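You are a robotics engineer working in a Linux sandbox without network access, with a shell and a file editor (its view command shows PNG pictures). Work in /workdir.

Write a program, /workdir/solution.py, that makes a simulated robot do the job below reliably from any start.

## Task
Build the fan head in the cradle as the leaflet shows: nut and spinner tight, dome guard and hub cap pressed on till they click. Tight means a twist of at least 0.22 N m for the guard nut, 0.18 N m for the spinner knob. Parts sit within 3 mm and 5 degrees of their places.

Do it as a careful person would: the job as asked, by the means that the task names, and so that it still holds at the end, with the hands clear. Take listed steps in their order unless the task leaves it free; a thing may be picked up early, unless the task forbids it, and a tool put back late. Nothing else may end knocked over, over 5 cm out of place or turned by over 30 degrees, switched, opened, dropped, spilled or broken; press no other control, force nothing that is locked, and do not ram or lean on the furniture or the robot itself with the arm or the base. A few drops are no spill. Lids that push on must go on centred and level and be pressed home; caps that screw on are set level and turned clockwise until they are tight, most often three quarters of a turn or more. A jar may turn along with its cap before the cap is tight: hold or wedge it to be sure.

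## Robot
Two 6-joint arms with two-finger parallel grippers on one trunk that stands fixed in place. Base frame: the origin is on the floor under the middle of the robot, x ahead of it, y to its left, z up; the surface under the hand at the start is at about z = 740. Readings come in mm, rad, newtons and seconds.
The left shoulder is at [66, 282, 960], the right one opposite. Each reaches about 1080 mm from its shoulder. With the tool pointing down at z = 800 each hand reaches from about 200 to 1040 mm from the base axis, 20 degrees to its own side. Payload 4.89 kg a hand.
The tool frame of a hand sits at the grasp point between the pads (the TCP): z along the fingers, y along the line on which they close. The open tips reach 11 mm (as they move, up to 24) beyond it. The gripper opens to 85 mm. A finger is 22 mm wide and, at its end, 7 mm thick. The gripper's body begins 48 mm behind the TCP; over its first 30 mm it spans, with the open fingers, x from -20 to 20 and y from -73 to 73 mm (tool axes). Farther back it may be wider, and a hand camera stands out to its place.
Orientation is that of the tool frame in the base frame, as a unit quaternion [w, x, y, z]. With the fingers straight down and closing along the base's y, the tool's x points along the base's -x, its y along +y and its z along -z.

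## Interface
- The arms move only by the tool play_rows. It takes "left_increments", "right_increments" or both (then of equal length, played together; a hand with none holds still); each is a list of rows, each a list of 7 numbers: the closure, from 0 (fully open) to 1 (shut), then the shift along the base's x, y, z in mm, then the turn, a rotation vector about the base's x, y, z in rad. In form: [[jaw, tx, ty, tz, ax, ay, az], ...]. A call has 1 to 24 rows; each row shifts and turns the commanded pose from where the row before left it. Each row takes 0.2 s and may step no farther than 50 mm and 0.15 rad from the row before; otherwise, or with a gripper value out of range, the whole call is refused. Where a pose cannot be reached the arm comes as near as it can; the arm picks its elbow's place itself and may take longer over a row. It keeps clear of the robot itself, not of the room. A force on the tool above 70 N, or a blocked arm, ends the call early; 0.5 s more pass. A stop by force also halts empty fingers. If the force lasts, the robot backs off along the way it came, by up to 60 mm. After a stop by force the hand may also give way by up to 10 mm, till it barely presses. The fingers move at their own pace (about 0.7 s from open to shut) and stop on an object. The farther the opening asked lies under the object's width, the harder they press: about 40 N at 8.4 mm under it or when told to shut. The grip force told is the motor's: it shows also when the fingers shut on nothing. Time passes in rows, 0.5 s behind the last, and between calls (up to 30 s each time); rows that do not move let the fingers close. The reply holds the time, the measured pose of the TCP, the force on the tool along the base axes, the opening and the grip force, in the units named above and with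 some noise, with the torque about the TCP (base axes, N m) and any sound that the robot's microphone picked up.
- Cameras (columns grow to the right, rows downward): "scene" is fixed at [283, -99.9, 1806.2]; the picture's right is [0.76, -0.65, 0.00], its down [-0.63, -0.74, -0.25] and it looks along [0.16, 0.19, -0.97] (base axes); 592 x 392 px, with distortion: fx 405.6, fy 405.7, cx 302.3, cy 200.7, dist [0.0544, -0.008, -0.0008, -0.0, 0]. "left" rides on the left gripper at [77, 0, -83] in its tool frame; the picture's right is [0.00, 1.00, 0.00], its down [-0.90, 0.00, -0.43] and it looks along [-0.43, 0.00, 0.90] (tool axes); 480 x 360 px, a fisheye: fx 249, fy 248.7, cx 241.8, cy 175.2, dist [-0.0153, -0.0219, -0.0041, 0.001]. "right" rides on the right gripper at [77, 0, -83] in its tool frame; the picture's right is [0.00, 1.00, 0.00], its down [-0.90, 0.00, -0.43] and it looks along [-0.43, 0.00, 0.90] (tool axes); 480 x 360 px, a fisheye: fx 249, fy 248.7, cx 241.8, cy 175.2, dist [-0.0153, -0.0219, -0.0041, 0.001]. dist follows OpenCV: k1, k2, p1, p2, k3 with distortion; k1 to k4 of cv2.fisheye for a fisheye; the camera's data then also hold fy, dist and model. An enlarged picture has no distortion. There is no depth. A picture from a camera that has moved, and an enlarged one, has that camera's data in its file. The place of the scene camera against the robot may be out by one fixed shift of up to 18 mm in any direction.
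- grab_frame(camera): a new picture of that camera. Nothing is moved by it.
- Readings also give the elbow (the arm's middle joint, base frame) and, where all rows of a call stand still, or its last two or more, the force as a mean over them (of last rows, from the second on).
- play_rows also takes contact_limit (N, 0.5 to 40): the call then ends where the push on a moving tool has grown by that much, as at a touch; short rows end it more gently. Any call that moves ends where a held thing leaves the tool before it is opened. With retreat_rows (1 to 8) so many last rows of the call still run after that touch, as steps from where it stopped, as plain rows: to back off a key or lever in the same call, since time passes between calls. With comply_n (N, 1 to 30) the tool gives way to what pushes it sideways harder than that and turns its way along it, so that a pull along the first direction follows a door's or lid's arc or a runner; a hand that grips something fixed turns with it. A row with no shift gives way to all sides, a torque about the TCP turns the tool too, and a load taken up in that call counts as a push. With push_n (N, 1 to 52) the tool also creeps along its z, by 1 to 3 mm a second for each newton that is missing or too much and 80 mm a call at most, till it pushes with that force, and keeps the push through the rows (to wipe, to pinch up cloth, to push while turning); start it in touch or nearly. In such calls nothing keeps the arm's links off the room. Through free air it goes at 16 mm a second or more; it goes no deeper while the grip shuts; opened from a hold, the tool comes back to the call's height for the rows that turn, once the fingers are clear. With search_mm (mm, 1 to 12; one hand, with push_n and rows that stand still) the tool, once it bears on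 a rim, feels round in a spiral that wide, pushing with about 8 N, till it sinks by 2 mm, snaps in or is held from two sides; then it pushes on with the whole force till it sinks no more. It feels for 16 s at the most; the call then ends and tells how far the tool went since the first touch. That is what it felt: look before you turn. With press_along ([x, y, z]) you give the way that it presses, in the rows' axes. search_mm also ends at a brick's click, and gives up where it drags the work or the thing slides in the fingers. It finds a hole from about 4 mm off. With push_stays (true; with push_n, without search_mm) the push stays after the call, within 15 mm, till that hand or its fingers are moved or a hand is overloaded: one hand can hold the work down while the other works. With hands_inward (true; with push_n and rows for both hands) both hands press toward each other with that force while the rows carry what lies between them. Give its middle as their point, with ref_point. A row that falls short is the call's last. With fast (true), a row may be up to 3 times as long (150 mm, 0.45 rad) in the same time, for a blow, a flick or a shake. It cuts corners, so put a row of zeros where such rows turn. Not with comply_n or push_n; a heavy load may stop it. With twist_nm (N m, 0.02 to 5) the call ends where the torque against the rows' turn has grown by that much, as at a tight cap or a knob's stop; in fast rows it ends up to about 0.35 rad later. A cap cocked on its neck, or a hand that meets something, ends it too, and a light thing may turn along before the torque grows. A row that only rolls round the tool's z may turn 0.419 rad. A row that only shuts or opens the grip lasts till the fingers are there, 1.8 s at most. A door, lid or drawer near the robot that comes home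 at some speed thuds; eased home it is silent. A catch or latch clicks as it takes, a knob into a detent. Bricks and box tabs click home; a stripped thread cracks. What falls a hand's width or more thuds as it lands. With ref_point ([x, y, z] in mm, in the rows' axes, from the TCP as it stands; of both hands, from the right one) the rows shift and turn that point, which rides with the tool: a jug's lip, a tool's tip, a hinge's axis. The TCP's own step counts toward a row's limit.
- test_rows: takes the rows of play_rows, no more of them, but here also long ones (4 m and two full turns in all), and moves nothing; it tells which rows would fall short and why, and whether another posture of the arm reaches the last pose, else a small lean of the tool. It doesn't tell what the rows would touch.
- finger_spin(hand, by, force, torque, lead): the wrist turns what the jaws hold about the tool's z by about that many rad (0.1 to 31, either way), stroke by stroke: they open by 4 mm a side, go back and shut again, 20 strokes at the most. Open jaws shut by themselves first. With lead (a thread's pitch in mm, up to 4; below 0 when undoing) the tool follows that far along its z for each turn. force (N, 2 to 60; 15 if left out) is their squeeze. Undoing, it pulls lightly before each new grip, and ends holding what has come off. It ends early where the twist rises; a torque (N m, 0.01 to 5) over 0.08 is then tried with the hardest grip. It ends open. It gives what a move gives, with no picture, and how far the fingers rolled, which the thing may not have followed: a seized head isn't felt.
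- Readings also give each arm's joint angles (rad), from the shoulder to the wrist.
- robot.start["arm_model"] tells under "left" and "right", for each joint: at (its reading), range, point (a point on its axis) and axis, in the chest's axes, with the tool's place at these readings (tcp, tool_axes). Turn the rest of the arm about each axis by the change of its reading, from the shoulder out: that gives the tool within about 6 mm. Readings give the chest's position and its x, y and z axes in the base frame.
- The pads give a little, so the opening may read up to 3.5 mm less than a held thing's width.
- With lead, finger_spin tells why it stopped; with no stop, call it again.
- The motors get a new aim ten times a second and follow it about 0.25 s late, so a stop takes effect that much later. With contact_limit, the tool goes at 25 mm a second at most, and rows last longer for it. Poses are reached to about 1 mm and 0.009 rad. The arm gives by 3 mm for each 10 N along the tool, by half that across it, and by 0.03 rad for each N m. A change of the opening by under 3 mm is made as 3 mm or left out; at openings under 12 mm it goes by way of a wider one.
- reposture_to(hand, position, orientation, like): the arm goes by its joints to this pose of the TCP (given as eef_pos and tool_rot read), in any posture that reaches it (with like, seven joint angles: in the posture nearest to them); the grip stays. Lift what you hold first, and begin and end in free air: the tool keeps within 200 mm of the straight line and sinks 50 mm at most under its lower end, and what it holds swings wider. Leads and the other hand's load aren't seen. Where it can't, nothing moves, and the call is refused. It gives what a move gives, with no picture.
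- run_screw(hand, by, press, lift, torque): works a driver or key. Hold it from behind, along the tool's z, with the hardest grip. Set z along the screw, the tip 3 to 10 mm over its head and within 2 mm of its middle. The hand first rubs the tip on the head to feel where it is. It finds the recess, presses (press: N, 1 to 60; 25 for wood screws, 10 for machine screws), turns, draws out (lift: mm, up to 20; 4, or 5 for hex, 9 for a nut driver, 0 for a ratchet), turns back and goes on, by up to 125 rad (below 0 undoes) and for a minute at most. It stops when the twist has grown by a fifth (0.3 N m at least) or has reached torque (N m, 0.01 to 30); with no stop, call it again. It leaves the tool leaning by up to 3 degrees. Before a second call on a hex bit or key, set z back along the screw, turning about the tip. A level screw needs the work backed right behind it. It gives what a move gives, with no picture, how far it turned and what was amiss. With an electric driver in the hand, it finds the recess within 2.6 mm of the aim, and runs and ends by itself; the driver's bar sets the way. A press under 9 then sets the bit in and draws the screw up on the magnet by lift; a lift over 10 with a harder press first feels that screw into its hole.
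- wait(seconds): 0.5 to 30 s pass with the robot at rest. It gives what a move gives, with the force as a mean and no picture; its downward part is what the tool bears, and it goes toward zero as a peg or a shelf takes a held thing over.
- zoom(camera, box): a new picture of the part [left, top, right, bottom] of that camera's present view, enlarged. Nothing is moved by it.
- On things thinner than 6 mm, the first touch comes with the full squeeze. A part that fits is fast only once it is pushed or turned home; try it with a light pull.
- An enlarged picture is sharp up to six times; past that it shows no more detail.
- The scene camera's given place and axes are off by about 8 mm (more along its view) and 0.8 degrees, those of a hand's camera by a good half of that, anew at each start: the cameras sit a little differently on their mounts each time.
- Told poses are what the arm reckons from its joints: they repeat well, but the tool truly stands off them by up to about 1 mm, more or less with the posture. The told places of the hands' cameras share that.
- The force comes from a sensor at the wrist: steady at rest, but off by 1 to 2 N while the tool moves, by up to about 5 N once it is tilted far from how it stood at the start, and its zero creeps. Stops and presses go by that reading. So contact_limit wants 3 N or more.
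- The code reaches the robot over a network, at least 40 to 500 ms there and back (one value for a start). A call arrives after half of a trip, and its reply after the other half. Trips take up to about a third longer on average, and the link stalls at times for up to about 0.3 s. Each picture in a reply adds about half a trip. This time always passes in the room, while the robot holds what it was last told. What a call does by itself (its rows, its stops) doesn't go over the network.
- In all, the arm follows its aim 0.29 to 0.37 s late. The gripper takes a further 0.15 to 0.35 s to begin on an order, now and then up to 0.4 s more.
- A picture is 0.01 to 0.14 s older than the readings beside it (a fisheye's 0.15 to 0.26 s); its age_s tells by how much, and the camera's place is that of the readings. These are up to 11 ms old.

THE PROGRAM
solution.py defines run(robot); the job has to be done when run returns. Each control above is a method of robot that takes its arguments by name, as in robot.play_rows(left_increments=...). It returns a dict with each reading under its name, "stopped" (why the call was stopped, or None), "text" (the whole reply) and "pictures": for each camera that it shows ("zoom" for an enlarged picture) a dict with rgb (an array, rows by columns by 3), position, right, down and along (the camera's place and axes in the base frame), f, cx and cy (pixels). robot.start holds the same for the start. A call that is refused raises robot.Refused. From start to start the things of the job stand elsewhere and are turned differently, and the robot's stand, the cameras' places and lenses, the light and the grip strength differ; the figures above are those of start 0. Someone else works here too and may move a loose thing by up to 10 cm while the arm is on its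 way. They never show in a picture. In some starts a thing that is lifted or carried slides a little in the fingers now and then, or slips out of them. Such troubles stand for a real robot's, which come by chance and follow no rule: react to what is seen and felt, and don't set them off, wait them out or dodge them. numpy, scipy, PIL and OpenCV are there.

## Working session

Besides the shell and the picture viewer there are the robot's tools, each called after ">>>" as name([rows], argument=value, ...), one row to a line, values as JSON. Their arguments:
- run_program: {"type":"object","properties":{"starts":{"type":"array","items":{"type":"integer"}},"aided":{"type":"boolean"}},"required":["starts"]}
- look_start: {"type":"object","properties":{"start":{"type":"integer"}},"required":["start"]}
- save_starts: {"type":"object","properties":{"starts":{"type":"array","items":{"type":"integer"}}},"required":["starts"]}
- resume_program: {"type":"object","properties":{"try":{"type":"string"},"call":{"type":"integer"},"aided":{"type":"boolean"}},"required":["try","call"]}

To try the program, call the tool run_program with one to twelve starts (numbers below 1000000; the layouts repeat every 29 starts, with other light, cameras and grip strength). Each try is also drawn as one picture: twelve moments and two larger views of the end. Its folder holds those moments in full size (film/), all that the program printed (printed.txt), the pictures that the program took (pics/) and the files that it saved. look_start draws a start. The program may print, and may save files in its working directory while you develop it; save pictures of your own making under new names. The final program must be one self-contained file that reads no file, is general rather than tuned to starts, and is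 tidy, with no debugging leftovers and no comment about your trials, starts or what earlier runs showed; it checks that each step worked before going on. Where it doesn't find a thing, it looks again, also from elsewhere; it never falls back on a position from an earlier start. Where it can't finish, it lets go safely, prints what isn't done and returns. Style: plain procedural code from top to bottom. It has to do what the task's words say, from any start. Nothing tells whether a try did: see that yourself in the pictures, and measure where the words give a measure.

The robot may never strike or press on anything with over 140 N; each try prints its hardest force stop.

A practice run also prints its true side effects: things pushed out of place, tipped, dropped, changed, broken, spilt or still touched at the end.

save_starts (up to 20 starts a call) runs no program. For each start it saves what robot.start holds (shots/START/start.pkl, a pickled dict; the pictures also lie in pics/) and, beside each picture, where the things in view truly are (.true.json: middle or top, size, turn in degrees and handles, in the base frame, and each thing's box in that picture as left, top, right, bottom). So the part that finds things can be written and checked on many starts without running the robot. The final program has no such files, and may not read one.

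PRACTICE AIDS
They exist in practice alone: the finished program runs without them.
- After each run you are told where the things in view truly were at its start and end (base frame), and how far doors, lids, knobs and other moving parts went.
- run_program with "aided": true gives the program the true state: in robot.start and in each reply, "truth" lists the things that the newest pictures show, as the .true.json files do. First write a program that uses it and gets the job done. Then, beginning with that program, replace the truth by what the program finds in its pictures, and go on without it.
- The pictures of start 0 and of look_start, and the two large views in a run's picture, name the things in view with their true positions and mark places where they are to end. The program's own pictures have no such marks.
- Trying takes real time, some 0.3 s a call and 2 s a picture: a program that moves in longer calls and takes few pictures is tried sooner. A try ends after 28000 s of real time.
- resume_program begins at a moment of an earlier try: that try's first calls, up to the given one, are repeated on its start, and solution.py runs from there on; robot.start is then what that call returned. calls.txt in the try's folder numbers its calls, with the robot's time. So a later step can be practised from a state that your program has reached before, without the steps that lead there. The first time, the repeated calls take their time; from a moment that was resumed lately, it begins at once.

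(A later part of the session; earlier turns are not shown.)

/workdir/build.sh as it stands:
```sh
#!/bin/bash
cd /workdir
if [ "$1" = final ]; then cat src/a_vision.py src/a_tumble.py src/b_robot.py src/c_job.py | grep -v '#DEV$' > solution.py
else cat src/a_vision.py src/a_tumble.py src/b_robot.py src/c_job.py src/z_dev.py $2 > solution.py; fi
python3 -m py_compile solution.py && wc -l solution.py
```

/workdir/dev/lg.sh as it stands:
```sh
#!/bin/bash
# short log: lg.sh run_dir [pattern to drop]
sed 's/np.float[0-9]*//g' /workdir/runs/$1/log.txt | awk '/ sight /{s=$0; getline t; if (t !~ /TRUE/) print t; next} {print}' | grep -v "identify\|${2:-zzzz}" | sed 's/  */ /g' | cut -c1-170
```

>>> run_program(starts=[53,54,55,56,57,58,59,60,61,62,63,64])

```text
start 53: the program ran to its end; ended at 788 s after 257 calls; force stops 0; side effects: none; picture: runs/039_start53/film.png
truly, at the start (base frame, mm): fan motor middle [756.0, 100.0, 797.0], turned 31.0 degrees; bowl guard middle [955.0, 224.0, 759.0], turned -127.0 degrees; fan impeller middle [543.0, 52.0, 754.0], turned 37.0 degrees; guard nut middle [840.0, 319.0, 746.0], turned 10.0 degrees; spinner knob middle [675.0, -104.0, 748.0], turned -138.0 degrees; dome guard middle [574.0, -169.0, 769.0], turned -134.0 degrees; hub cap middle [375.0, -23.0, 746.0], turned -3.0 degrees; leaflet middle [906.0, -153.0, 873.0], turned -142.0 degrees
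truly, at the end (base frame, mm): fan motor middle [679.0, 56.0, 805.0], turned 47.0 degrees; bowl guard middle [679.0, 56.0, 822.0], turned -85.0 degrees; fan impeller middle [679.0, 56.0, 836.0], turned 37.0 degrees; guard nut middle [679.0, 56.0, 812.0], turned -9.0 degrees; spinner knob middle [679.0, 56.0, 858.0], turned 159.0 degrees; dome guard middle [679.0, 56.0, 862.0], turned -133.0 degrees; hub cap middle [679.0, 56.0, 890.0], turned -3.0 degrees; leaflet middle [906.0, -153.0, 873.0], turned -142.0 degrees
The fan head is built: nut and spinner are tight, dome guard and hub cap have clicked.

start 54: the program ran to its end; ended at 1208 s after 419 calls; force stops 0; side effects: none; picture: runs/039_start54/film.png
truly, at the start (base frame, mm): fan motor middle [321.0, 270.0, 797.0], turned 125.0 degrees; bowl guard middle [503.0, 294.0, 759.0], turned 100.0 degrees; fan impeller middle [272.0, -142.0, 754.0], turned -67.0 degrees; guard nut middle [326.0, 105.0, 746.0], turned 4.0 degrees; spinner knob middle [501.0, 30.0, 748.0], turned 180.0 degrees; dome guard middle [506.0, -161.0, 769.0], turned -31.0 degrees; hub cap middle [301.0, -276.0, 746.0], turned 125.0 degrees; leaflet middle [742.0, -2.0, 873.0], turned -88.0 degrees; blue plug middle [435.0, 521.0, 747.0], turned -90.0 degrees; green plug middle [380.0, 521.0, 747.0], turned -90.0 degrees
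truly, at the end (base frame, mm): fan motor middle [440.0, 21.0, 805.0], turned 91.0 degrees; bowl guard middle [440.0, 20.0, 822.0], turned 99.0 degrees; fan impeller middle [441.0, 21.0, 836.0], turned -67.0 degrees; guard nut middle [440.0, 21.0, 812.0], turned 13.0 degrees; spinner knob middle [440.0, 21.0, 858.0], turned -17.0 degrees; dome guard middle [440.0, 20.0, 862.0], turned -32.0 degrees; hub cap middle [440.0, 20.0, 890.0], turned 124.0 degrees; green plug middle [380.0, 521.0, 747.0], turned -90.0 degrees; blue plug middle [435.0, 521.0, 747.0], turned -90.0 degrees; red plug middle [325.0, 509.0, 747.0], turned -90.0 degrees; yellow plug middle [270.0, 509.0, 747.0], turned -90.0 degrees; leaflet middle [742.0, -2.0, 873.0], turned -88.0 degrees
The fan head is built: nut and spinner are tight, dome guard and hub cap have clicked.

start 55: the program ran to its end; ended at 899 s after 302 calls; force stops 0; side effects: none; picture: runs/039_start55/film.png
truly, at the start (base frame, mm): fan motor middle [381.0, 165.0, 797.0], turned 141.0 degrees; bowl guard middle [541.0, 132.0, 759.0], turned -11.0 degrees; fan impeller middle [321.0, -191.0, 754.0], turned 94.0 degrees; guard nut middle [324.0, 65.0, 746.0], turned 48.0 degrees; spinner knob middle [447.0, -110.0, 748.0], turned 65.0 degrees; dome guard middle [534.0, -253.0, 769.0], turned -106.0 degrees; hub cap middle [556.0, -14.0, 746.0], turned -17.0 degrees; leaflet middle [768.0, -24.0, 873.0], turned -90.0 degrees; blue plug middle [485.0, 471.0, 747.0], turned -90.0 degrees
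truly, at the end (base frame, mm): fan motor middle [490.0, -29.0, 805.0], turned -179.0 degrees; bowl guard middle [490.0, -30.0, 822.0], turned -115.0 degrees; fan impeller middle [490.0, -29.0, 836.0], turned 93.0 degrees; guard nut middle [490.0, -29.0, 812.0], turned 26.0 degrees; spinner knob middle [490.0, -29.0, 858.0], turned 82.0 degrees; dome guard middle [490.0, -30.0, 862.0], turned -106.0 degrees; hub cap middle [486.0, -71.0, 880.0], turned 53.0 degrees; green plug middle [430.0, 471.0, 747.0], turned -90.0 degrees; red plug middle [375.0, 459.0, 747.0], turned -90.0 degrees; yellow plug middle [320.0, 459.0, 747.0], turned -90.0 degrees; blue plug middle [485.0, 471.0, 747.0], turned -90.0 degrees; leaflet middle [768.0, -24.0, 873.0], turned -90.0 degrees
Stopped: the hub cap did not click. Not done: hub cap

start 56: the program ran to its end; ended at 815 s after 279 calls; force stops 0; side effects: none; picture: runs/039_start56/film.png
truly, at the start (base frame, mm): fan motor middle [548.0, 81.0, 797.0], turned -13.0 degrees; bowl guard middle [514.0, 288.0, 759.0], turned -81.0 degrees; fan impeller middle [287.0, -26.0, 754.0], turned -65.0 degrees; guard nut middle [259.0, 126.0, 746.0], turned -68.0 degrees; spinner knob middle [430.0, 90.0, 748.0], turned 155.0 degrees; dome guard middle [492.0, -192.0, 769.0], turned -95.0 degrees; hub cap middle [338.0, -192.0, 746.0], turned 171.0 degrees; leaflet middle [741.0, 4.0, 873.0], turned -93.0 degrees
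truly, at the end (base frame, mm): fan motor middle [440.0, 20.0, 805.0], turned -1.0 degrees; bowl guard middle [440.0, 20.0, 822.0], turned 125.0 degrees; fan impeller middle [440.0, 20.0, 836.0], turned -68.0 degrees; guard nut middle [440.0, 20.0, 812.0], turned -86.0 degrees; spinner knob middle [440.0, 20.0, 858.0], turned -113.0 degrees; dome guard middle [440.0, 20.0, 862.0], turned -95.0 degrees; hub cap middle [440.0, 20.0, 890.0], turned 171.0 degrees; green plug middle [380.0, 521.0, 747.0], turned -90.0 degrees; blue plug middle [435.0, 521.0, 747.0], turned -90.0 degrees; red plug middle [325.0, 509.0, 747.0], turned -90.0 degrees; yellow plug middle [270.0, 509.0, 747.0], turned -90.0 degrees; leaflet middle [741.0, 4.0, 873.0], turned -93.0 degrees
The fan head is built: nut and spinner are tight, dome guard and hub cap have clicked.

start 57: the program ran to its end; ended at 1002 s after 356 calls; force stops 0; side effects: none; picture: runs/039_start57/film.png
truly, at the start (base frame, mm): fan motor middle [275.0, 75.0, 797.0], turned -110.0 degrees; bowl guard middle [508.0, 182.0, 759.0], turned 21.0 degrees; fan impeller middle [264.0, -162.0, 754.0], turned -98.0 degrees; guard nut middle [297.0, 257.0, 746.0], turned -6.0 degrees; spinner knob middle [321.0, -40.0, 748.0], turned -140.0 degrees; dome guard middle [490.0, -183.0, 769.0], turned -82.0 degrees; hub cap middle [302.0, -330.0, 746.0], turned 73.0 degrees; leaflet middle [755.0, -61.0, 873.0], turned -86.0 degrees
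truly, at the end (base frame, mm): fan motor middle [440.0, -29.0, 805.0], turned -89.0 degrees; bowl guard middle [440.0, -30.0, 822.0], turned 22.0 degrees; fan impeller middle [440.0, -29.0, 836.0], turned -154.0 degrees; guard nut middle [440.0, -29.0, 812.0], turned -17.0 degrees; spinner knob middle [440.0, -29.0, 858.0], turned -170.0 degrees; dome guard middle [440.0, -30.0, 862.0], turned -52.0 degrees; hub cap middle [440.0, -30.0, 890.0], turned 74.0 degrees; green plug middle [380.0, 471.0, 747.0], turned -90.0 degrees; blue plug middle [435.0, 471.0, 747.0], turned -90.0 degrees; red plug middle [325.0, 459.0, 747.0], turned -90.0 degrees; yellow plug middle [270.0, 459.0, 747.0], turned -90.0 degrees; leaflet middle [755.0, -61.0, 873.0], turned -86.0 degrees
The fan head is built: nut and spinner are tight, dome guard and hub cap have clicked.

start 58: the program ran to its end; ended at 801 s after 277 calls; force stops 0; side effects: none; picture: runs/039_start58/film.png
truly, at the start (base frame, mm): fan motor middle [297.0, 148.0, 797.0], turned 149.0 degrees; bowl guard middle [477.0, 260.0, 759.0], turned -166.0 degrees; fan impeller middle [311.0, -207.0, 754.0], turned -37.0 degrees; guard nut middle [308.0, 288.0, 746.0], turned -143.0 degrees; spinner knob middle [509.0, 89.0, 748.0], turned 122.0 degrees; dome guard middle [551.0, -219.0, 769.0], turned -57.0 degrees; hub cap middle [365.0, 62.0, 746.0], turned 141.0 degrees; leaflet middle [808.0, 19.0, 873.0], turned -91.0 degrees; blue plug middle [485.0, 471.0, 747.0], turned -90.0 degrees; green plug middle [430.0, 471.0, 747.0], turned -90.0 degrees; red plug middle [375.0, 459.0, 747.0], turned -90.0 degrees; yellow plug middle [320.0, 459.0, 747.0], turned -90.0 degrees
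truly, at the end (base frame, mm): fan motor middle [490.0, -30.0, 805.0], turned -179.0 degrees; bowl guard middle [490.0, -30.0, 822.0], turned -165.0 degrees; fan impeller middle [491.0, -30.0, 836.0], turned -38.0 degrees; guard nut middle [490.0, -30.0, 812.0], turned -161.0 degrees; spinner knob middle [490.0, -30.0, 858.0], turned 82.0 degrees; dome guard middle [490.0, -30.0, 862.0], turned -57.0 degrees; hub cap middle [490.0, -30.0, 890.0], turned 141.0 degrees; leaflet middle [808.0, 19.0, 873.0], turned -91.0 degrees
The fan head is built: nut and spinner are tight, dome guard and hub cap have clicked.

start 59: the program ran to its end; ended at 886 s after 299 calls; force stops 0; side effects: none; picture: runs/039_start59/film.png
truly, at the start (base frame, mm): fan motor middle [627.0, -21.0, 797.0], turned -133.0 degrees; bowl guard middle [475.0, 206.0, 759.0], turned -89.0 degrees; fan impeller middle [367.0, -209.0, 754.0], turned 134.0 degrees; guard nut middle [439.0, -73.0, 746.0], turned 105.0 degrees; spinner knob middle [425.0, 83.0, 748.0], turned 99.0 degrees; dome guard middle [610.0, -271.0, 769.0], turned -93.0 degrees; hub cap middle [520.0, -105.0, 746.0], turned 70.0 degrees; leaflet middle [858.0, -57.0, 873.0], turned -85.0 degrees; blue plug middle [535.0, 471.0, 747.0], turned -90.0 degrees; green plug middle [480.0, 471.0, 747.0], turned -90.0 degrees; red plug middle [425.0, 459.0, 747.0], turned -90.0 degrees; yellow plug middle [370.0, 459.0, 747.0], turned -90.0 degrees
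truly, at the end (base frame, mm): fan motor middle [540.0, -30.0, 805.0], turned -88.0 degrees; bowl guard middle [541.0, -30.0, 822.0], turned -85.0 degrees; fan impeller middle [540.0, -30.0, 836.0], turned 134.0 degrees; guard nut middle [540.0, -30.0, 812.0], turned 82.0 degrees; spinner knob middle [540.0, -30.0, 858.0], turned 76.0 degrees; dome guard middle [541.0, -30.0, 862.0], turned -93.0 degrees; hub cap middle [541.0, -30.0, 890.0], turned -9.0 degrees; red plug middle [425.0, 459.0, 747.0], turned -90.0 degrees; yellow plug middle [370.0, 459.0, 747.0], turned -90.0 degrees; green plug middle [480.0, 471.0, 747.0], turned -90.0 degrees; blue plug middle [535.0, 471.0, 747.0], turned -90.0 degrees; leaflet middle [858.0, -57.0, 873.0], turned -85.0 degrees
The fan head is built: nut and spinner are tight, dome guard and hub cap have clicked.

start 60: the program ran to its end; ended at 842 s after 271 calls; force stops 0; side effects: none; picture: runs/039_start60/film.png
truly, at the start (base frame, mm): fan motor middle [391.0, 339.0, 797.0], turned 44.0 degrees; bowl guard middle [609.0, 319.0, 759.0], turned -82.0 degrees; fan impeller middle [386.0, -53.0, 754.0], turned 83.0 degrees; guard nut middle [405.0, 221.0, 746.0], turned -173.0 degrees; spinner knob middle [455.0, 118.0, 748.0], turned -75.0 degrees; dome guard middle [575.0, -108.0, 769.0], turned -78.0 degrees; hub cap middle [430.0, -166.0, 746.0], turned -168.0 degrees; blue plug middle [535.0, 571.0, 747.0], turned -90.0 degrees; green plug middle [480.0, 571.0, 747.0], turned -90.0 degrees; red plug middle [425.0, 559.0, 747.0], turned -90.0 degrees; yellow plug middle [370.0, 559.0, 747.0], turned -90.0 degrees; leaflet middle [865.0, 29.0, 873.0], turned -88.0 degrees
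truly, at the end (base frame, mm): fan motor middle [540.0, 70.0, 805.0], turned 2.0 degrees; bowl guard middle [540.0, 70.0, 822.0], turned -81.0 degrees; fan impeller middle [540.0, 70.0, 836.0], turned 83.0 degrees; guard nut middle [540.0, 70.0, 812.0], turned 170.0 degrees; spinner knob middle [540.0, 70.0, 858.0], turned -97.0 degrees; dome guard middle [540.0, 70.0, 862.0], turned -78.0 degrees; hub cap middle [540.0, 70.0, 890.0], turned -168.0 degrees; red plug middle [425.0, 559.0, 747.0], turned -90.0 degrees; yellow plug middle [370.0, 559.0, 747.0], turned -90.0 degrees; green plug middle [480.0, 571.0, 747.0], turned -90.0 degrees; blue plug middle [535.0, 571.0, 747.0], turned -90.0 degrees; leaflet middle [865.0, 29.0, 873.0], turned -88.0 degrees
The fan head is built: nut and spinner are tight, dome guard and hub cap have clicked.

start 61: the program ran to its end; ended at 1190 s after 415 calls; force stops 0; side effects: none; picture: runs/039_start61/film.png
truly, at the start (base frame, mm): fan motor middle [467.0, 108.0, 797.0], turned 109.0 degrees; bowl guard middle [611.0, 277.0, 759.0], turned 89.0 degrees; fan impeller middle [428.0, -46.0, 754.0], turned -18.0 degrees; guard nut middle [401.0, 193.0, 746.0], turned -169.0 degrees; spinner knob middle [418.0, 435.0, 748.0], turned -54.0 degrees; dome guard middle [654.0, -65.0, 769.0], turned -53.0 degrees; hub cap middle [681.0, 106.0, 746.0], turned 83.0 degrees; red plug middle [475.0, 609.0, 747.0], turned -90.0 degrees; green plug middle [530.0, 621.0, 747.0], turned -90.0 degrees; blue plug middle [585.0, 621.0, 747.0], turned -90.0 degrees; yellow plug middle [420.0, 609.0, 747.0], turned -90.0 degrees; leaflet middle [907.0, 68.0, 873.0], turned -87.0 degrees
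truly, at the end (base frame, mm): fan motor middle [590.0, 120.0, 805.0], turned 92.0 degrees; bowl guard middle [590.0, 120.0, 822.0], turned 80.0 degrees; fan impeller middle [590.0, 119.0, 836.0], turned -17.0 degrees; guard nut middle [590.0, 120.0, 812.0], turned 175.0 degrees; spinner knob middle [590.0, 120.0, 858.0], turned -99.0 degrees; dome guard middle [590.0, 120.0, 862.0], turned -54.0 degrees; hub cap middle [590.0, 120.0, 890.0], turned 79.0 degrees; leaflet middle [907.0, 68.0, 873.0], turned -87.0 degrees
The fan head is built: nut and spinner are tight, dome guard and hub cap have clicked.

start 62: the program ran to its end; ended at 1216 s after 473 calls; force stops 0; side effects: none; picture: runs/039_start62/film.png
truly, at the start (base frame, mm): fan motor middle [269.0, 282.0, 797.0], turned -101.0 degrees; bowl guard middle [467.0, 223.0, 759.0], turned -17.0 degrees; fan impeller middle [287.0, 6.0, 754.0], turned -81.0 degrees; guard nut middle [356.0, 397.0, 746.0], turned 43.0 degrees; spinner knob middle [547.0, 76.0, 748.0], turned 139.0 degrees; dome guard middle [531.0, -133.0, 769.0], turned -90.0 degrees; hub cap middle [411.0, -3.0, 746.0], turned -18.0 degrees; blue plug middle [435.0, 571.0, 747.0], turned -90.0 degrees; leaflet middle [770.0, 77.0, 873.0], turned -91.0 degrees; wiring chart middle [771.0, 800.0, 908.0], turned -90.0 degrees; green plug middle [380.0, 571.0, 747.0], turned -90.0 degrees; red plug middle [325.0, 559.0, 747.0], turned -90.0 degrees
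truly, at the end (base frame, mm): fan motor middle [440.0, 70.0, 805.0], turned -88.0 degrees; bowl guard middle [440.0, 70.0, 822.0], turned -23.0 degrees; fan impeller middle [440.0, 70.0, 836.0], turned -82.0 degrees; guard nut middle [440.0, 70.0, 812.0], turned 25.0 degrees; spinner knob middle [440.0, 70.0, 858.0], turned -91.0 degrees; dome guard middle [440.0, 70.0, 862.0], turned -91.0 degrees; hub cap middle [440.0, 70.0, 890.0], turned -110.0 degrees; leaflet middle [770.0, 77.0, 873.0], turned -91.0 degrees
The fan head is built: nut and spinner are tight, dome guard and hub cap have clicked.

start 63: the program ran to its end; ended at 1128 s after 438 calls; force stops 0; side effects: none; picture: runs/039_start63/film.png
truly, at the start (base frame, mm): fan motor middle [333.0, 160.0, 797.0], turned 147.0 degrees; bowl guard middle [374.0, 429.0, 759.0], turned -155.0 degrees; fan impeller middle [291.0, 38.0, 754.0], turned -88.0 degrees; guard nut middle [438.0, 265.0, 746.0], turned 55.0 degrees; spinner knob middle [548.0, 197.0, 748.0], turned -157.0 degrees; dome guard middle [462.0, -75.0, 769.0], turned -91.0 degrees; hub cap middle [283.0, -126.0, 746.0], turned 141.0 degrees; leaflet middle [710.0, 265.0, 873.0], turned -91.0 degrees; blue plug middle [435.0, 671.0, 747.0], turned -90.0 degrees; green plug middle [380.0, 671.0, 747.0], turned -90.0 degrees; red plug middle [325.0, 659.0, 747.0], turned -90.0 degrees; yellow plug middle [270.0, 659.0, 747.0], turned -90.0 degrees
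truly, at the end (base frame, mm): fan motor middle [440.0, 170.0, 805.0], turned -178.0 degrees; bowl guard middle [440.0, 170.0, 822.0], turned -157.0 degrees; fan impeller middle [440.0, 170.0, 836.0], turned -89.0 degrees; guard nut middle [440.0, 170.0, 812.0], turned 120.0 degrees; spinner knob middle [440.0, 170.0, 858.0], turned 179.0 degrees; dome guard middle [440.0, 170.0, 862.0], turned -91.0 degrees; hub cap middle [440.0, 170.0, 890.0], turned 145.0 degrees; leaflet middle [710.0, 265.0, 873.0], turned -91.0 degrees; green plug middle [380.0, 671.0, 747.0], turned -90.0 degrees; red plug middle [325.0, 659.0, 747.0], turned -90.0 degrees; blue plug middle [435.0, 671.0, 747.0], turned -90.0 degrees; yellow plug middle [270.0, 659.0, 747.0], turned -90.0 degrees
The fan head is built: nut and spinner are tight, dome guard and hub cap have clicked.

start 64: the program ran to its end; ended at 866 s after 294 calls; force stops 0; side effects: none; picture: runs/039_start64/film.png
truly, at the start (base frame, mm): fan motor middle [348.0, 146.0, 797.0], turned -180.0 degrees; bowl guard middle [521.0, 136.0, 759.0], turned 147.0 degrees; fan impeller middle [346.0, -122.0, 754.0], turned -165.0 degrees; guard nut middle [327.0, 62.0, 746.0], turned 134.0 degrees; spinner knob middle [449.0, 329.0, 748.0], turned 134.0 degrees; dome guard middle [562.0, -202.0, 769.0], turned -84.0 degrees; hub cap middle [390.0, -289.0, 746.0], turned -160.0 degrees; leaflet middle [795.0, -115.0, 873.0], turned -91.0 degrees; blue plug middle [535.0, 471.0, 747.0], turned -90.0 degrees; green plug middle [480.0, 471.0, 747.0], turned -90.0 degrees; red plug middle [425.0, 459.0, 747.0], turned -90.0 degrees
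truly, at the end (base frame, mm): fan motor middle [540.0, -30.0, 805.0], turned -178.0 degrees; bowl guard middle [540.0, -30.0, 822.0], turned 132.0 degrees; fan impeller middle [540.0, -30.0, 836.0], turned -166.0 degrees; guard nut middle [540.0, -30.0, 812.0], turned 115.0 degrees; spinner knob middle [540.0, -30.0, 858.0], turned 109.0 degrees; dome guard middle [540.0, -30.0, 862.0], turned -84.0 degrees; hub cap middle [540.0, -30.0, 890.0], turned -154.0 degrees; red plug middle [425.0, 459.0, 747.0], turned -90.0 degrees; yellow plug middle [370.0, 459.0, 747.0], turned -90.0 degrees; green plug middle [480.0, 471.0, 747.0], turned -90.0 degrees; blue plug middle [535.0, 471.0, 747.0], turned -90.0 degrees; leaflet middle [795.0, -115.0, 873.0], turned -91.0 degrees
The fan head is built: nut and spinner are tight, dome guard and hub cap have clicked.
```

```bash
cd /workdir && cp solution.py dev/final_v1.py && cp -r src dev/src_v6 && ls runs/039_start55 runs/039_start55/film && tail -32 runs/039_start55/calls.txt | cut -c1-220; ls runs/039_start55/pics | tail -8
```

```text
runs/039_start55:
calls.txt
film
film.png
pics
printed.txt
solution.py

runs/039_start55/film:
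00_0s.png
01_28s.png
02_58s.png
03_91s.png
04_124s.png
05_162s.png
06_204s.png
07_254s.png
08_320s.png
09_539s.png
10_734s.png
11_899s.png
271 837.8 s zoom
272 839.6 s play_rows
273 841.8 s play_rows
274 843.2 s play_rows
275 843.4 s zoom
276 843.9 s test_rows
277 845.2 s play_rows
278 846.6 s play_rows
279 852.0 s play_rows
280 856.6 s play_rows
281 856.9 s zoom
282 858.4 s play_rows
283 861.2 s play_rows
284 862.6 s play_rows
285 864.8 s play_rows
286 867.0 s play_rows
287 867.3 s zoom
288 868.8 s play_rows
289 871.8 s play_rows
290 874.2 s play_rows
291 875.8 s play_rows
292 877.2 s play_rows
293 878.6 s play_rows
294 880.2 s play_rows
295 881.6 s play_rows
296 886.2 s play_rows
297 888.6 s play_rows
298 891.0 s play_rows
299 893.4 s play_rows
300 895.8 s play_rows
301 897.0 s play_rows
302 899.0 s play_rows
315_zoom.json
315_zoom.png
319_zoom.json
319_zoom.png
325_zoom.json
325_zoom.png
332_zoom.json
332_zoom.png
```

View /workdir/runs/039_start55/film.png

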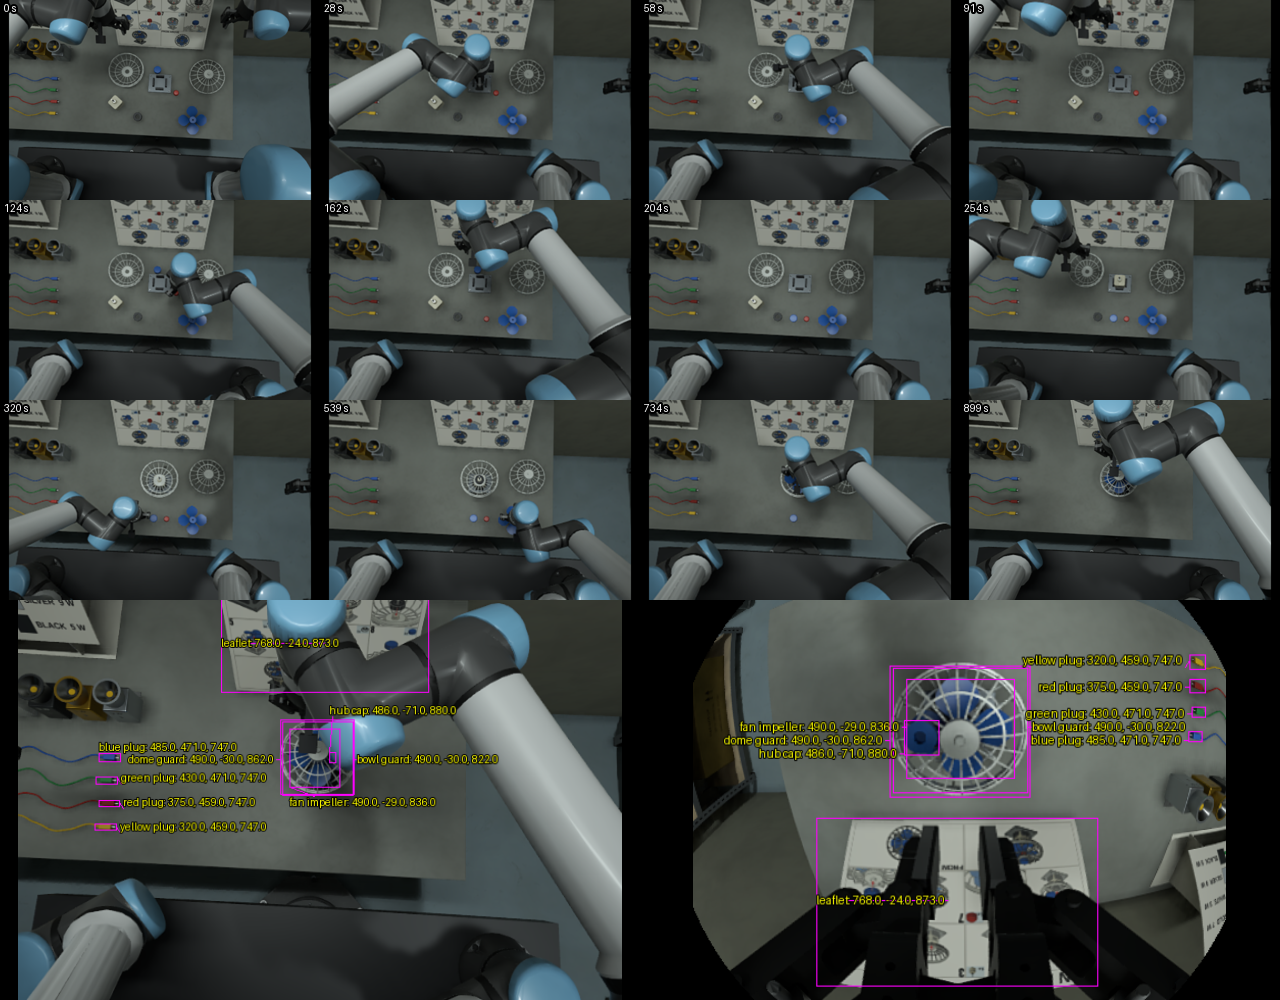

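```bash
cd /workdir && python3 - <<'E'
import cv2,numpy as np
ims=[cv2.resize(cv2.imread(f'runs/039_start55/pics/{n}_zoom.png'),(400,400)) for n in (319,325,332)]
cv2.imwrite('dev/m1.png',np.clip(np.hstack(ims)*1.6,0,255).astype(np.uint8))
E
./build.sh
```

```text
1444 solution.py
```

View /workdir/dev/m1.png

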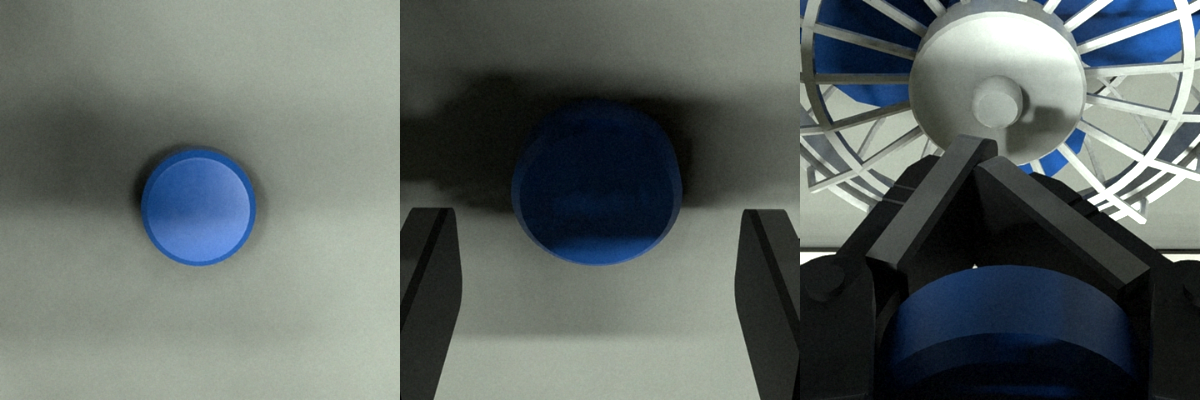

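>>> run_program(starts=[55], aided=true)

```text
start 55: the program ran to its end; ended at 953 s after 338 calls; force stops 0; side effects: none; picture: runs/040_start55/film.png
truly, at the start (base frame, mm): fan motor middle [381.0, 165.0, 797.0], turned 141.0 degrees; bowl guard middle [541.0, 132.0, 759.0], turned -11.0 degrees; fan impeller middle [321.0, -191.0, 754.0], turned 94.0 degrees; guard nut middle [324.0, 65.0, 746.0], turned 48.0 degrees; spinner knob middle [447.0, -110.0, 748.0], turned 65.0 degrees; dome guard middle [534.0, -253.0, 769.0], turned -106.0 degrees; hub cap middle [556.0, -14.0, 746.0], turned -17.0 degrees; leaflet middle [768.0, -24.0, 873.0], turned -90.0 degrees; blue plug middle [485.0, 471.0, 747.0], turned -90.0 degrees
truly, at the end (base frame, mm): fan motor middle [490.0, -30.0, 805.0], turned -178.0 degrees; bowl guard middle [490.0, -30.0, 822.0], turned -129.0 degrees; fan impeller middle [490.0, -30.0, 836.0], turned 108.0 degrees; guard nut middle [490.0, -30.0, 812.0], turned 31.0 degrees; spinner knob middle [490.0, -30.0, 858.0], turned 85.0 degrees; dome guard middle [490.0, -30.0, 862.0], turned -106.0 degrees; hub cap middle [490.0, -30.0, 890.0], turned -67.0 degrees; green plug middle [430.0, 471.0, 747.0], turned -90.0 degrees; red plug middle [375.0, 459.0, 747.0], turned -90.0 degrees; yellow plug middle [320.0, 459.0, 747.0], turned -90.0 degrees; blue plug middle [485.0, 471.0, 747.0], turned -90.0 degrees; leaflet middle [768.0, -24.0, 873.0], turned -90.0 degrees
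The fan head is built: nut and spinner are tight, dome guard and hub cap have clicked.
```

```bash
cd /workdir && dev/lg.sh 040_start55 | tail -24; python3 - <<'E'
import re,glob,numpy as np
np.set_printoptions(precision=2,suppress=True,linewidth=200)
S={}
for d in sorted(glob.glob('/workdir/runs/03[0-8]_*')+glob.glob('/workdir/runs/040_*')):
    L=open(d+'/log.txt').read()
    for m in re.finditer(r'shares ([\d.]+) ([\d.]+) .*\n.*in hand ([a-z ]+) was',L):
        S.setdefault(m[3],[]).append((max(float(m[1]),float(m[2])),float(m[1]),float(m[2]),d[-11:]))
for k,v in S.items(): print(k,len(v),np.median([x[0] for x in v]),[x[1:] for x in sorted(v)[:6]])
E
```

```text
 TRUE ([490.0, -30.0], [850.0, 866.0], 'tilt', 0, 'yaw', 85.0)
[ 844.6] grasp dome guard [ 533.74 -253.81 803.96 0. -0. 0. ] room 56.77
[ 866.1] HELD dome guard [ 0.5 0.74 35.4 0. -106. ] tool [ 534.5 -253.6 950.4 -0. -0. 0. ] w 43.6
[ 868.5] shares 0.66 0.66 [ 0.18 -0.19 0.01] [ 0.23 -0.2 -0.01]
[ 868.5] in hand dome guard was [ 0.24 0.04 64.3 ] now [ 0.43 -0.16 64.31] tilt [-0.07 0.03] yaw 0.0 at [490.67 -30.58 885.89]
 TRUE ([490.0, -30.0], [886.0, 943.0], 'tilt', 0, 'yaw', -106.0)
[ 878.5] seat dome guard [0. 0. 0.] foot 94.5 of 94 at [ 0.1 -0.21 94.49] F [-0.4, 0.3, -0.2]
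[ 890.0] press 20 None [491.2 -29.8 909.6 -0. -0. -0. ] [-4.0, -1.4, 19.6]
[ 893.0] ! play_rows ['heard: snap']
[ 893.0] press 32 snap [491.1 -29.7 908.2 -0. -0. -0. ] [-5.6, -3.0, 29.9]
[ 893.9] ! play_rows ['stopped in row 3 (right hand): the held thing left the tool; the commanded pose is now the measured one']
[ 898.5] inspect dome guard [-0.34 -0.3 0.11] [-0.03 -0.01] 0.86
 TRUE ([490.0, -30.0], [833.0, 891.0], 'tilt', 0, 'yaw', -106.0)
[ 904.1] grasp hub cap [321.76 -9.24 764.92 0. -0. 0. ] room 16.47
[ 925.9] HELD hub cap [ 0.4 0.52 18.8 0. -66.34] tool [321.4 -9.4 935.8 -0.01 -0. 0.01] w 35.6
[ 928.1] shares 0.89 0.89 [-0.49 0.03 0.49] [-1.06 -0.08 1.27]
[ 928.1] in hand hub cap was [-0.28 0.11 25.2 ] now [-0.77 0.14 25.69] tilt [ 0.54 -0.08] yaw -50.02 at [491.22 -30.72 910.11]
 TRUE ([490.0, -30.0], [910.0, 923.0], 'tilt', 0, 'yaw', -67.0)
[ 933.4] seat hub cap [0. 0. 0.] foot 145.1 of 145 at [ 0.05 -0.29 145.12] F [-0.2, 0.4, -0.1]
[ 944.1] ! play_rows ['heard: snap']
[ 944.1] press 20 snap [490.8 -29.7 921.1 0. -0. 0.01] [-3.7, -2.1, 20.0]
[ 950.5] inspect hub cap [ 0.32 -0.12 -0.96] [1.22 0.21] 0.92
 TRUE ([490.0, -30.0], [884.0, 896.0], 'tilt', 0, 'yaw', -67.0)
[ 952.8] END ['motor', 'bowl guard', 'guard nut', 'impeller', 'spinner knob', 'dome guard', 'hub cap'] 14.81
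motor 51 0.91 [(0.64, 0.61, '038_start46'), (0.64, 0.66, '038_start46'), (0.64, 0.67, '038_start46'), (0.65, 0.69, '038_start46'), (0.69, 0.63, '038_start46'), (0.45, 0.71, '038_start46')]
bowl guard 46 0.88 [(0.73, 0.74, '031_start28'), (0.74, 0.74, '038_start47'), (0.76, 0.76, '030_start26'), (0.77, 0.77, '031_start18'), (0.8, 0.81, '038_start48'), (0.81, 0.82, '/036_start0')]
guard nut 57 0.94 [(0.6, 0.74, '/035_start1'), (0.76, 0.73, '/035_start1'), (0.76, 0.77, '/037_start8'), (0.77, 0.76, '/037_start8'), (0.79, 0.77, '/037_start5'), (0.79, 0.78, '/037_start5')]
impeller 43 0.92 [(0.7, 0.56, '/031_start4'), (0.84, 0.86, '038_start44'), (0.86, 0.86, '030_start24'), (0.87, 0.87, '/037_start8'), (0.87, 0.87, '038_start48'), (0.83, 0.89, '/037_start5')]
spinner knob 72 0.97 [(0.79, 0.86, '038_start45'), (0.66, 0.87, '/031_start4'), (0.88, 0.88, '/036_start7'), (0.89, 0.85, '/037_start3'), (0.9, 0.86, '038_start46'), (0.9, 0.88, '/037_start4')]
dome guard 34 0.695 [(0.61, 0.6, '/035_start0'), (0.62, 0.62, '/036_start0'), (0.63, 0.62, '038_start46'), (0.64, 0.63, '030_start17'), (0.64, 0.63, '030_start27'), (0.64, 0.64, '030_start26')]
hub cap 68 0.94 [(0.83, 0.83, '030_start27'), (0.85, 0.85, '/037_start1'), (0.85, 0.85, '031_start20'), (0.87, 0.85, '030_start13'), (0.87, 0.85, '030_start24'), (0.87, 0.85, '038_start46')]
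```

```bash
cd /workdir && dev/lg.sh 038_start46 | awk '/grasp motor/{p=1} /inspect motor/{p=0} p' | head -60 | cut -c1-165; ls runs/038_start46 | grep in_hand_motor
```

```text
[ 294.0] grasp motor [362.16 42.41 822.09 0. 0. 0. ] room 72.27
[ 314.1] HELD fan motor [ 0.3 -0.2 25.9 0. 119. ] tool [362.3 42.1 874.9 0. -0. 0. ] w 19.6
[ 315.7] ! play_rows ['stopped in row 7 (left hand): the held thing left the tool; the commanded pose is now the measured one']
[ 315.7] HELD fan motor [147.17 -38.68 110. 90. 104.71] tool [540.6 -28.9 874.7 0.01 -0. -0.5 ] w 0.0
[ 315.7] SLIPPED motor [540.76 -28.18 792.2 ]
[ 354.6] grasp motor [369.45 15.53 778.94 -0.14 -0.56 -0.24] room 24.73
[ 381.0] set down motor lean 1.0 at [386.48 31.06 824.22 0. 0.9 0. ]
[ 383.2] HELD fan motor [-13.2 0.19 24.86 90. 88.76] tool [369.2 15.7 884.9 -0.14 -0.55 -0.24] w 19.6
[ 386.9] HELD fan motor [-13.01 -0.1 25.72 6. 90. ] tool [386. 32.1 885.2 0. 0.9 0. ] w 19.6
[ 394.3] MOVED fan motor [374. 31. 799. 6.] -> [377. 31. 797. 0.] [740.0, 854.0]
[ 447.1] grasp motor [376.57 31.82 822.09 0. 0. 0. ] room 72.27
[ 467.9] HELD fan motor [ 0.65 0. 25.6 0. 89.77] tool [376.8 31.9 874.6 0. 0.01 0. ] w 19.6
[ 470.1] HELD fan motor [-0.25 -0.57 27.5 1. 84.77] tool [539.8 -28.6 874.5 0.01 0. 0. ] w 19.6
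[ 470.1] shares 0.45 0.71 [ 0.15 -1.47 -0.56] [-0.51 -2.32 1.62]
[ 470.1] in hand motor was [ 0.23 -0.44 82.4 ] now [-0.28 -2.76 84.01] tilt [-0.99 -1.37] yaw -3.44 at [539.92 -30.85 790.47]
 TRUE ([540.0, -29.0], [789.0, 904.0], 'tilt', 1, 'yaw', 85.0)
[ 473.7] seat motor (0, 0) foot 33.3 of 8 at [-0.07 0.34 33.35] F [0.1, 0.2, -2.8]
[ 475.2] shares 0.64 0.67 [-0.26 -0.45 0.1 ] [-0.72 -0.49 1.86]
[ 475.2] in hand motor was [-0.28 -2.76 84.01] now [-0.53 -3.2 84.11] tilt [0.07 0.18] yaw -0.42 at [539.9 -29.13 785.86]
 TRUE ([540.0, -25.0], [784.0, 900.0], 'tilt', 1, 'yaw', 89.0)
[ 479.0] seat motor (0, 0) foot 33.5 of 8 at [ 0.02 0.11 33.45] F [0.1, 0.1, -3.2]
[ 484.0] seat motor [1.3 0. ] foot 33.5 of 8 at [ 1.26 0.31 33.45] F [0.4, 0.2, -2.8]
[ 488.9] seat motor [0.4 1.24] foot 33.5 of 8 at [ 0.66 1.01 33.45] F [0.4, -0.7, -3.8]
[ 494.0] seat motor [-1.05 0.76] foot 33.3 of 8 at [-1.14 0.68 33.32] F [0.3, -0.2, -3.7]
[ 495.5] shares 0.65 0.69 [-0.09 -0.4 -0.18] [ 0.2 -0.37 -1.4 ]
[ 495.5] in hand motor was [-0.53 -3.2 84.11] now [-0.62 -3.6 83.93] tilt [ 0.1 -0.14] yaw -0.21 at [538.54 -28.45 785.81]
 TRUE ([539.0, -24.0], [784.0, 899.0], 'tilt', 1, 'yaw', 89.0)
[ 499.0] seat motor [-1.05 -0.76] foot 33.7 of 8 at [-1.02 -0.68 33.74] F [-0.4, 0.2, -3.5]
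[ 500.6] shares 0.69 0.63 [-0.05 -0.03 -0.14] [ 1.76 -0.11 -7.11]
[ 500.6] in hand motor was [-0.62 -3.6 83.93] now [-0.68 -3.63 83.79] tilt [0.01 0.59] yaw -0.27 at [538.92 -30.04 785.79]
 TRUE ([539.0, -25.0], [784.0, 899.0], 'tilt', 1, 'yaw', 89.0)
[ 504.1] seat motor [ 0.4 -1.24] foot 33.5 of 8 at [ 0.31 -1.23 33.54] F [-0.3, 0.3, -3.2]
[ 507.0] HELD fan motor [ 0.27 -0.23 27.91 1. 82.3 ] tool [543.8 -24.5 862.9 -0.01 0.02 0.08] w 19.6
[ 509.1] seat motor [2.8 0. ] foot 34.0 of 8 at [ 3.27 -0.03 34.04] F [-0.2, 0.1, -3.2]
[ 514.0] seat motor [1.98 1.98] foot 34.0 of 8 at [ 2.01 1.87 34.04] F [0.0, 0.3, -2.9]
[ 518.9] seat motor [0. 2.8] foot 33.9 of 8 at [ 0.24 2.97 33.94] F [-0.3, -0.1, -3.3]
[ 520.4] shares 0.64 0.61 [ 0.36 0.15 -0.1 ] [-0.11 0.44 1.74]
[ 520.4] in hand motor was [-0.68 -3.63 83.79] now [-0.32 -3.48 83.69] tilt [-0.11 0.02] yaw -2.71 at [539.45 -25.68 785.95]
 TRUE ([540.0, -22.0], [784.0, 898.0], 'tilt', 1, 'yaw', 87.0)
[ 523.9] seat motor [-1.98 1.98] foot 34.0 of 8 at [-1.95 2.09 34.04] F [-0.2, -0.2, -3.7]
[ 525.4] shares 0.64 0.66 [ 0.3 -0.14 -0.02] [ 0.78 -0.17 -1.73]
[ 525.4] in hand motor was [-0.32 -3.48 83.69] now [-0.02 -3.62 83.68] tilt [-0.07 -0.04] yaw -0.39 at [537.92 -26.86 785.67]
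 TRUE ([538.0, -23.0], [784.0, 898.0], 'tilt', 1, 'yaw', 89.0)
[ 528.9] seat motor [-2.8 0. ] foot 34.0 of 8 at [-3.03 0.08 33.96] F [0.2, 0.1, -3.1]
[ 534.2] seat push from [-1.8 -3.29 30.78]
[ 536.5] seat push from [-1.43 -4.81 9.77]
[ 538.8] seat push from [-1.43 -4.71 9.77]
[ 541.1] seat motor [-1.98 -1.98] foot 9.8 of 8 at [-1.28 -4.53 9.76] F [0.2, -2.0, 9.4]
p060_in_hand_motor.pkl
p061_in_hand_motor.pkl
p062_in_hand_motor.pkl
p063_in_hand_motor.pkl
p064_in_hand_motor.pkl
p065_in_hand_motor.pkl
```

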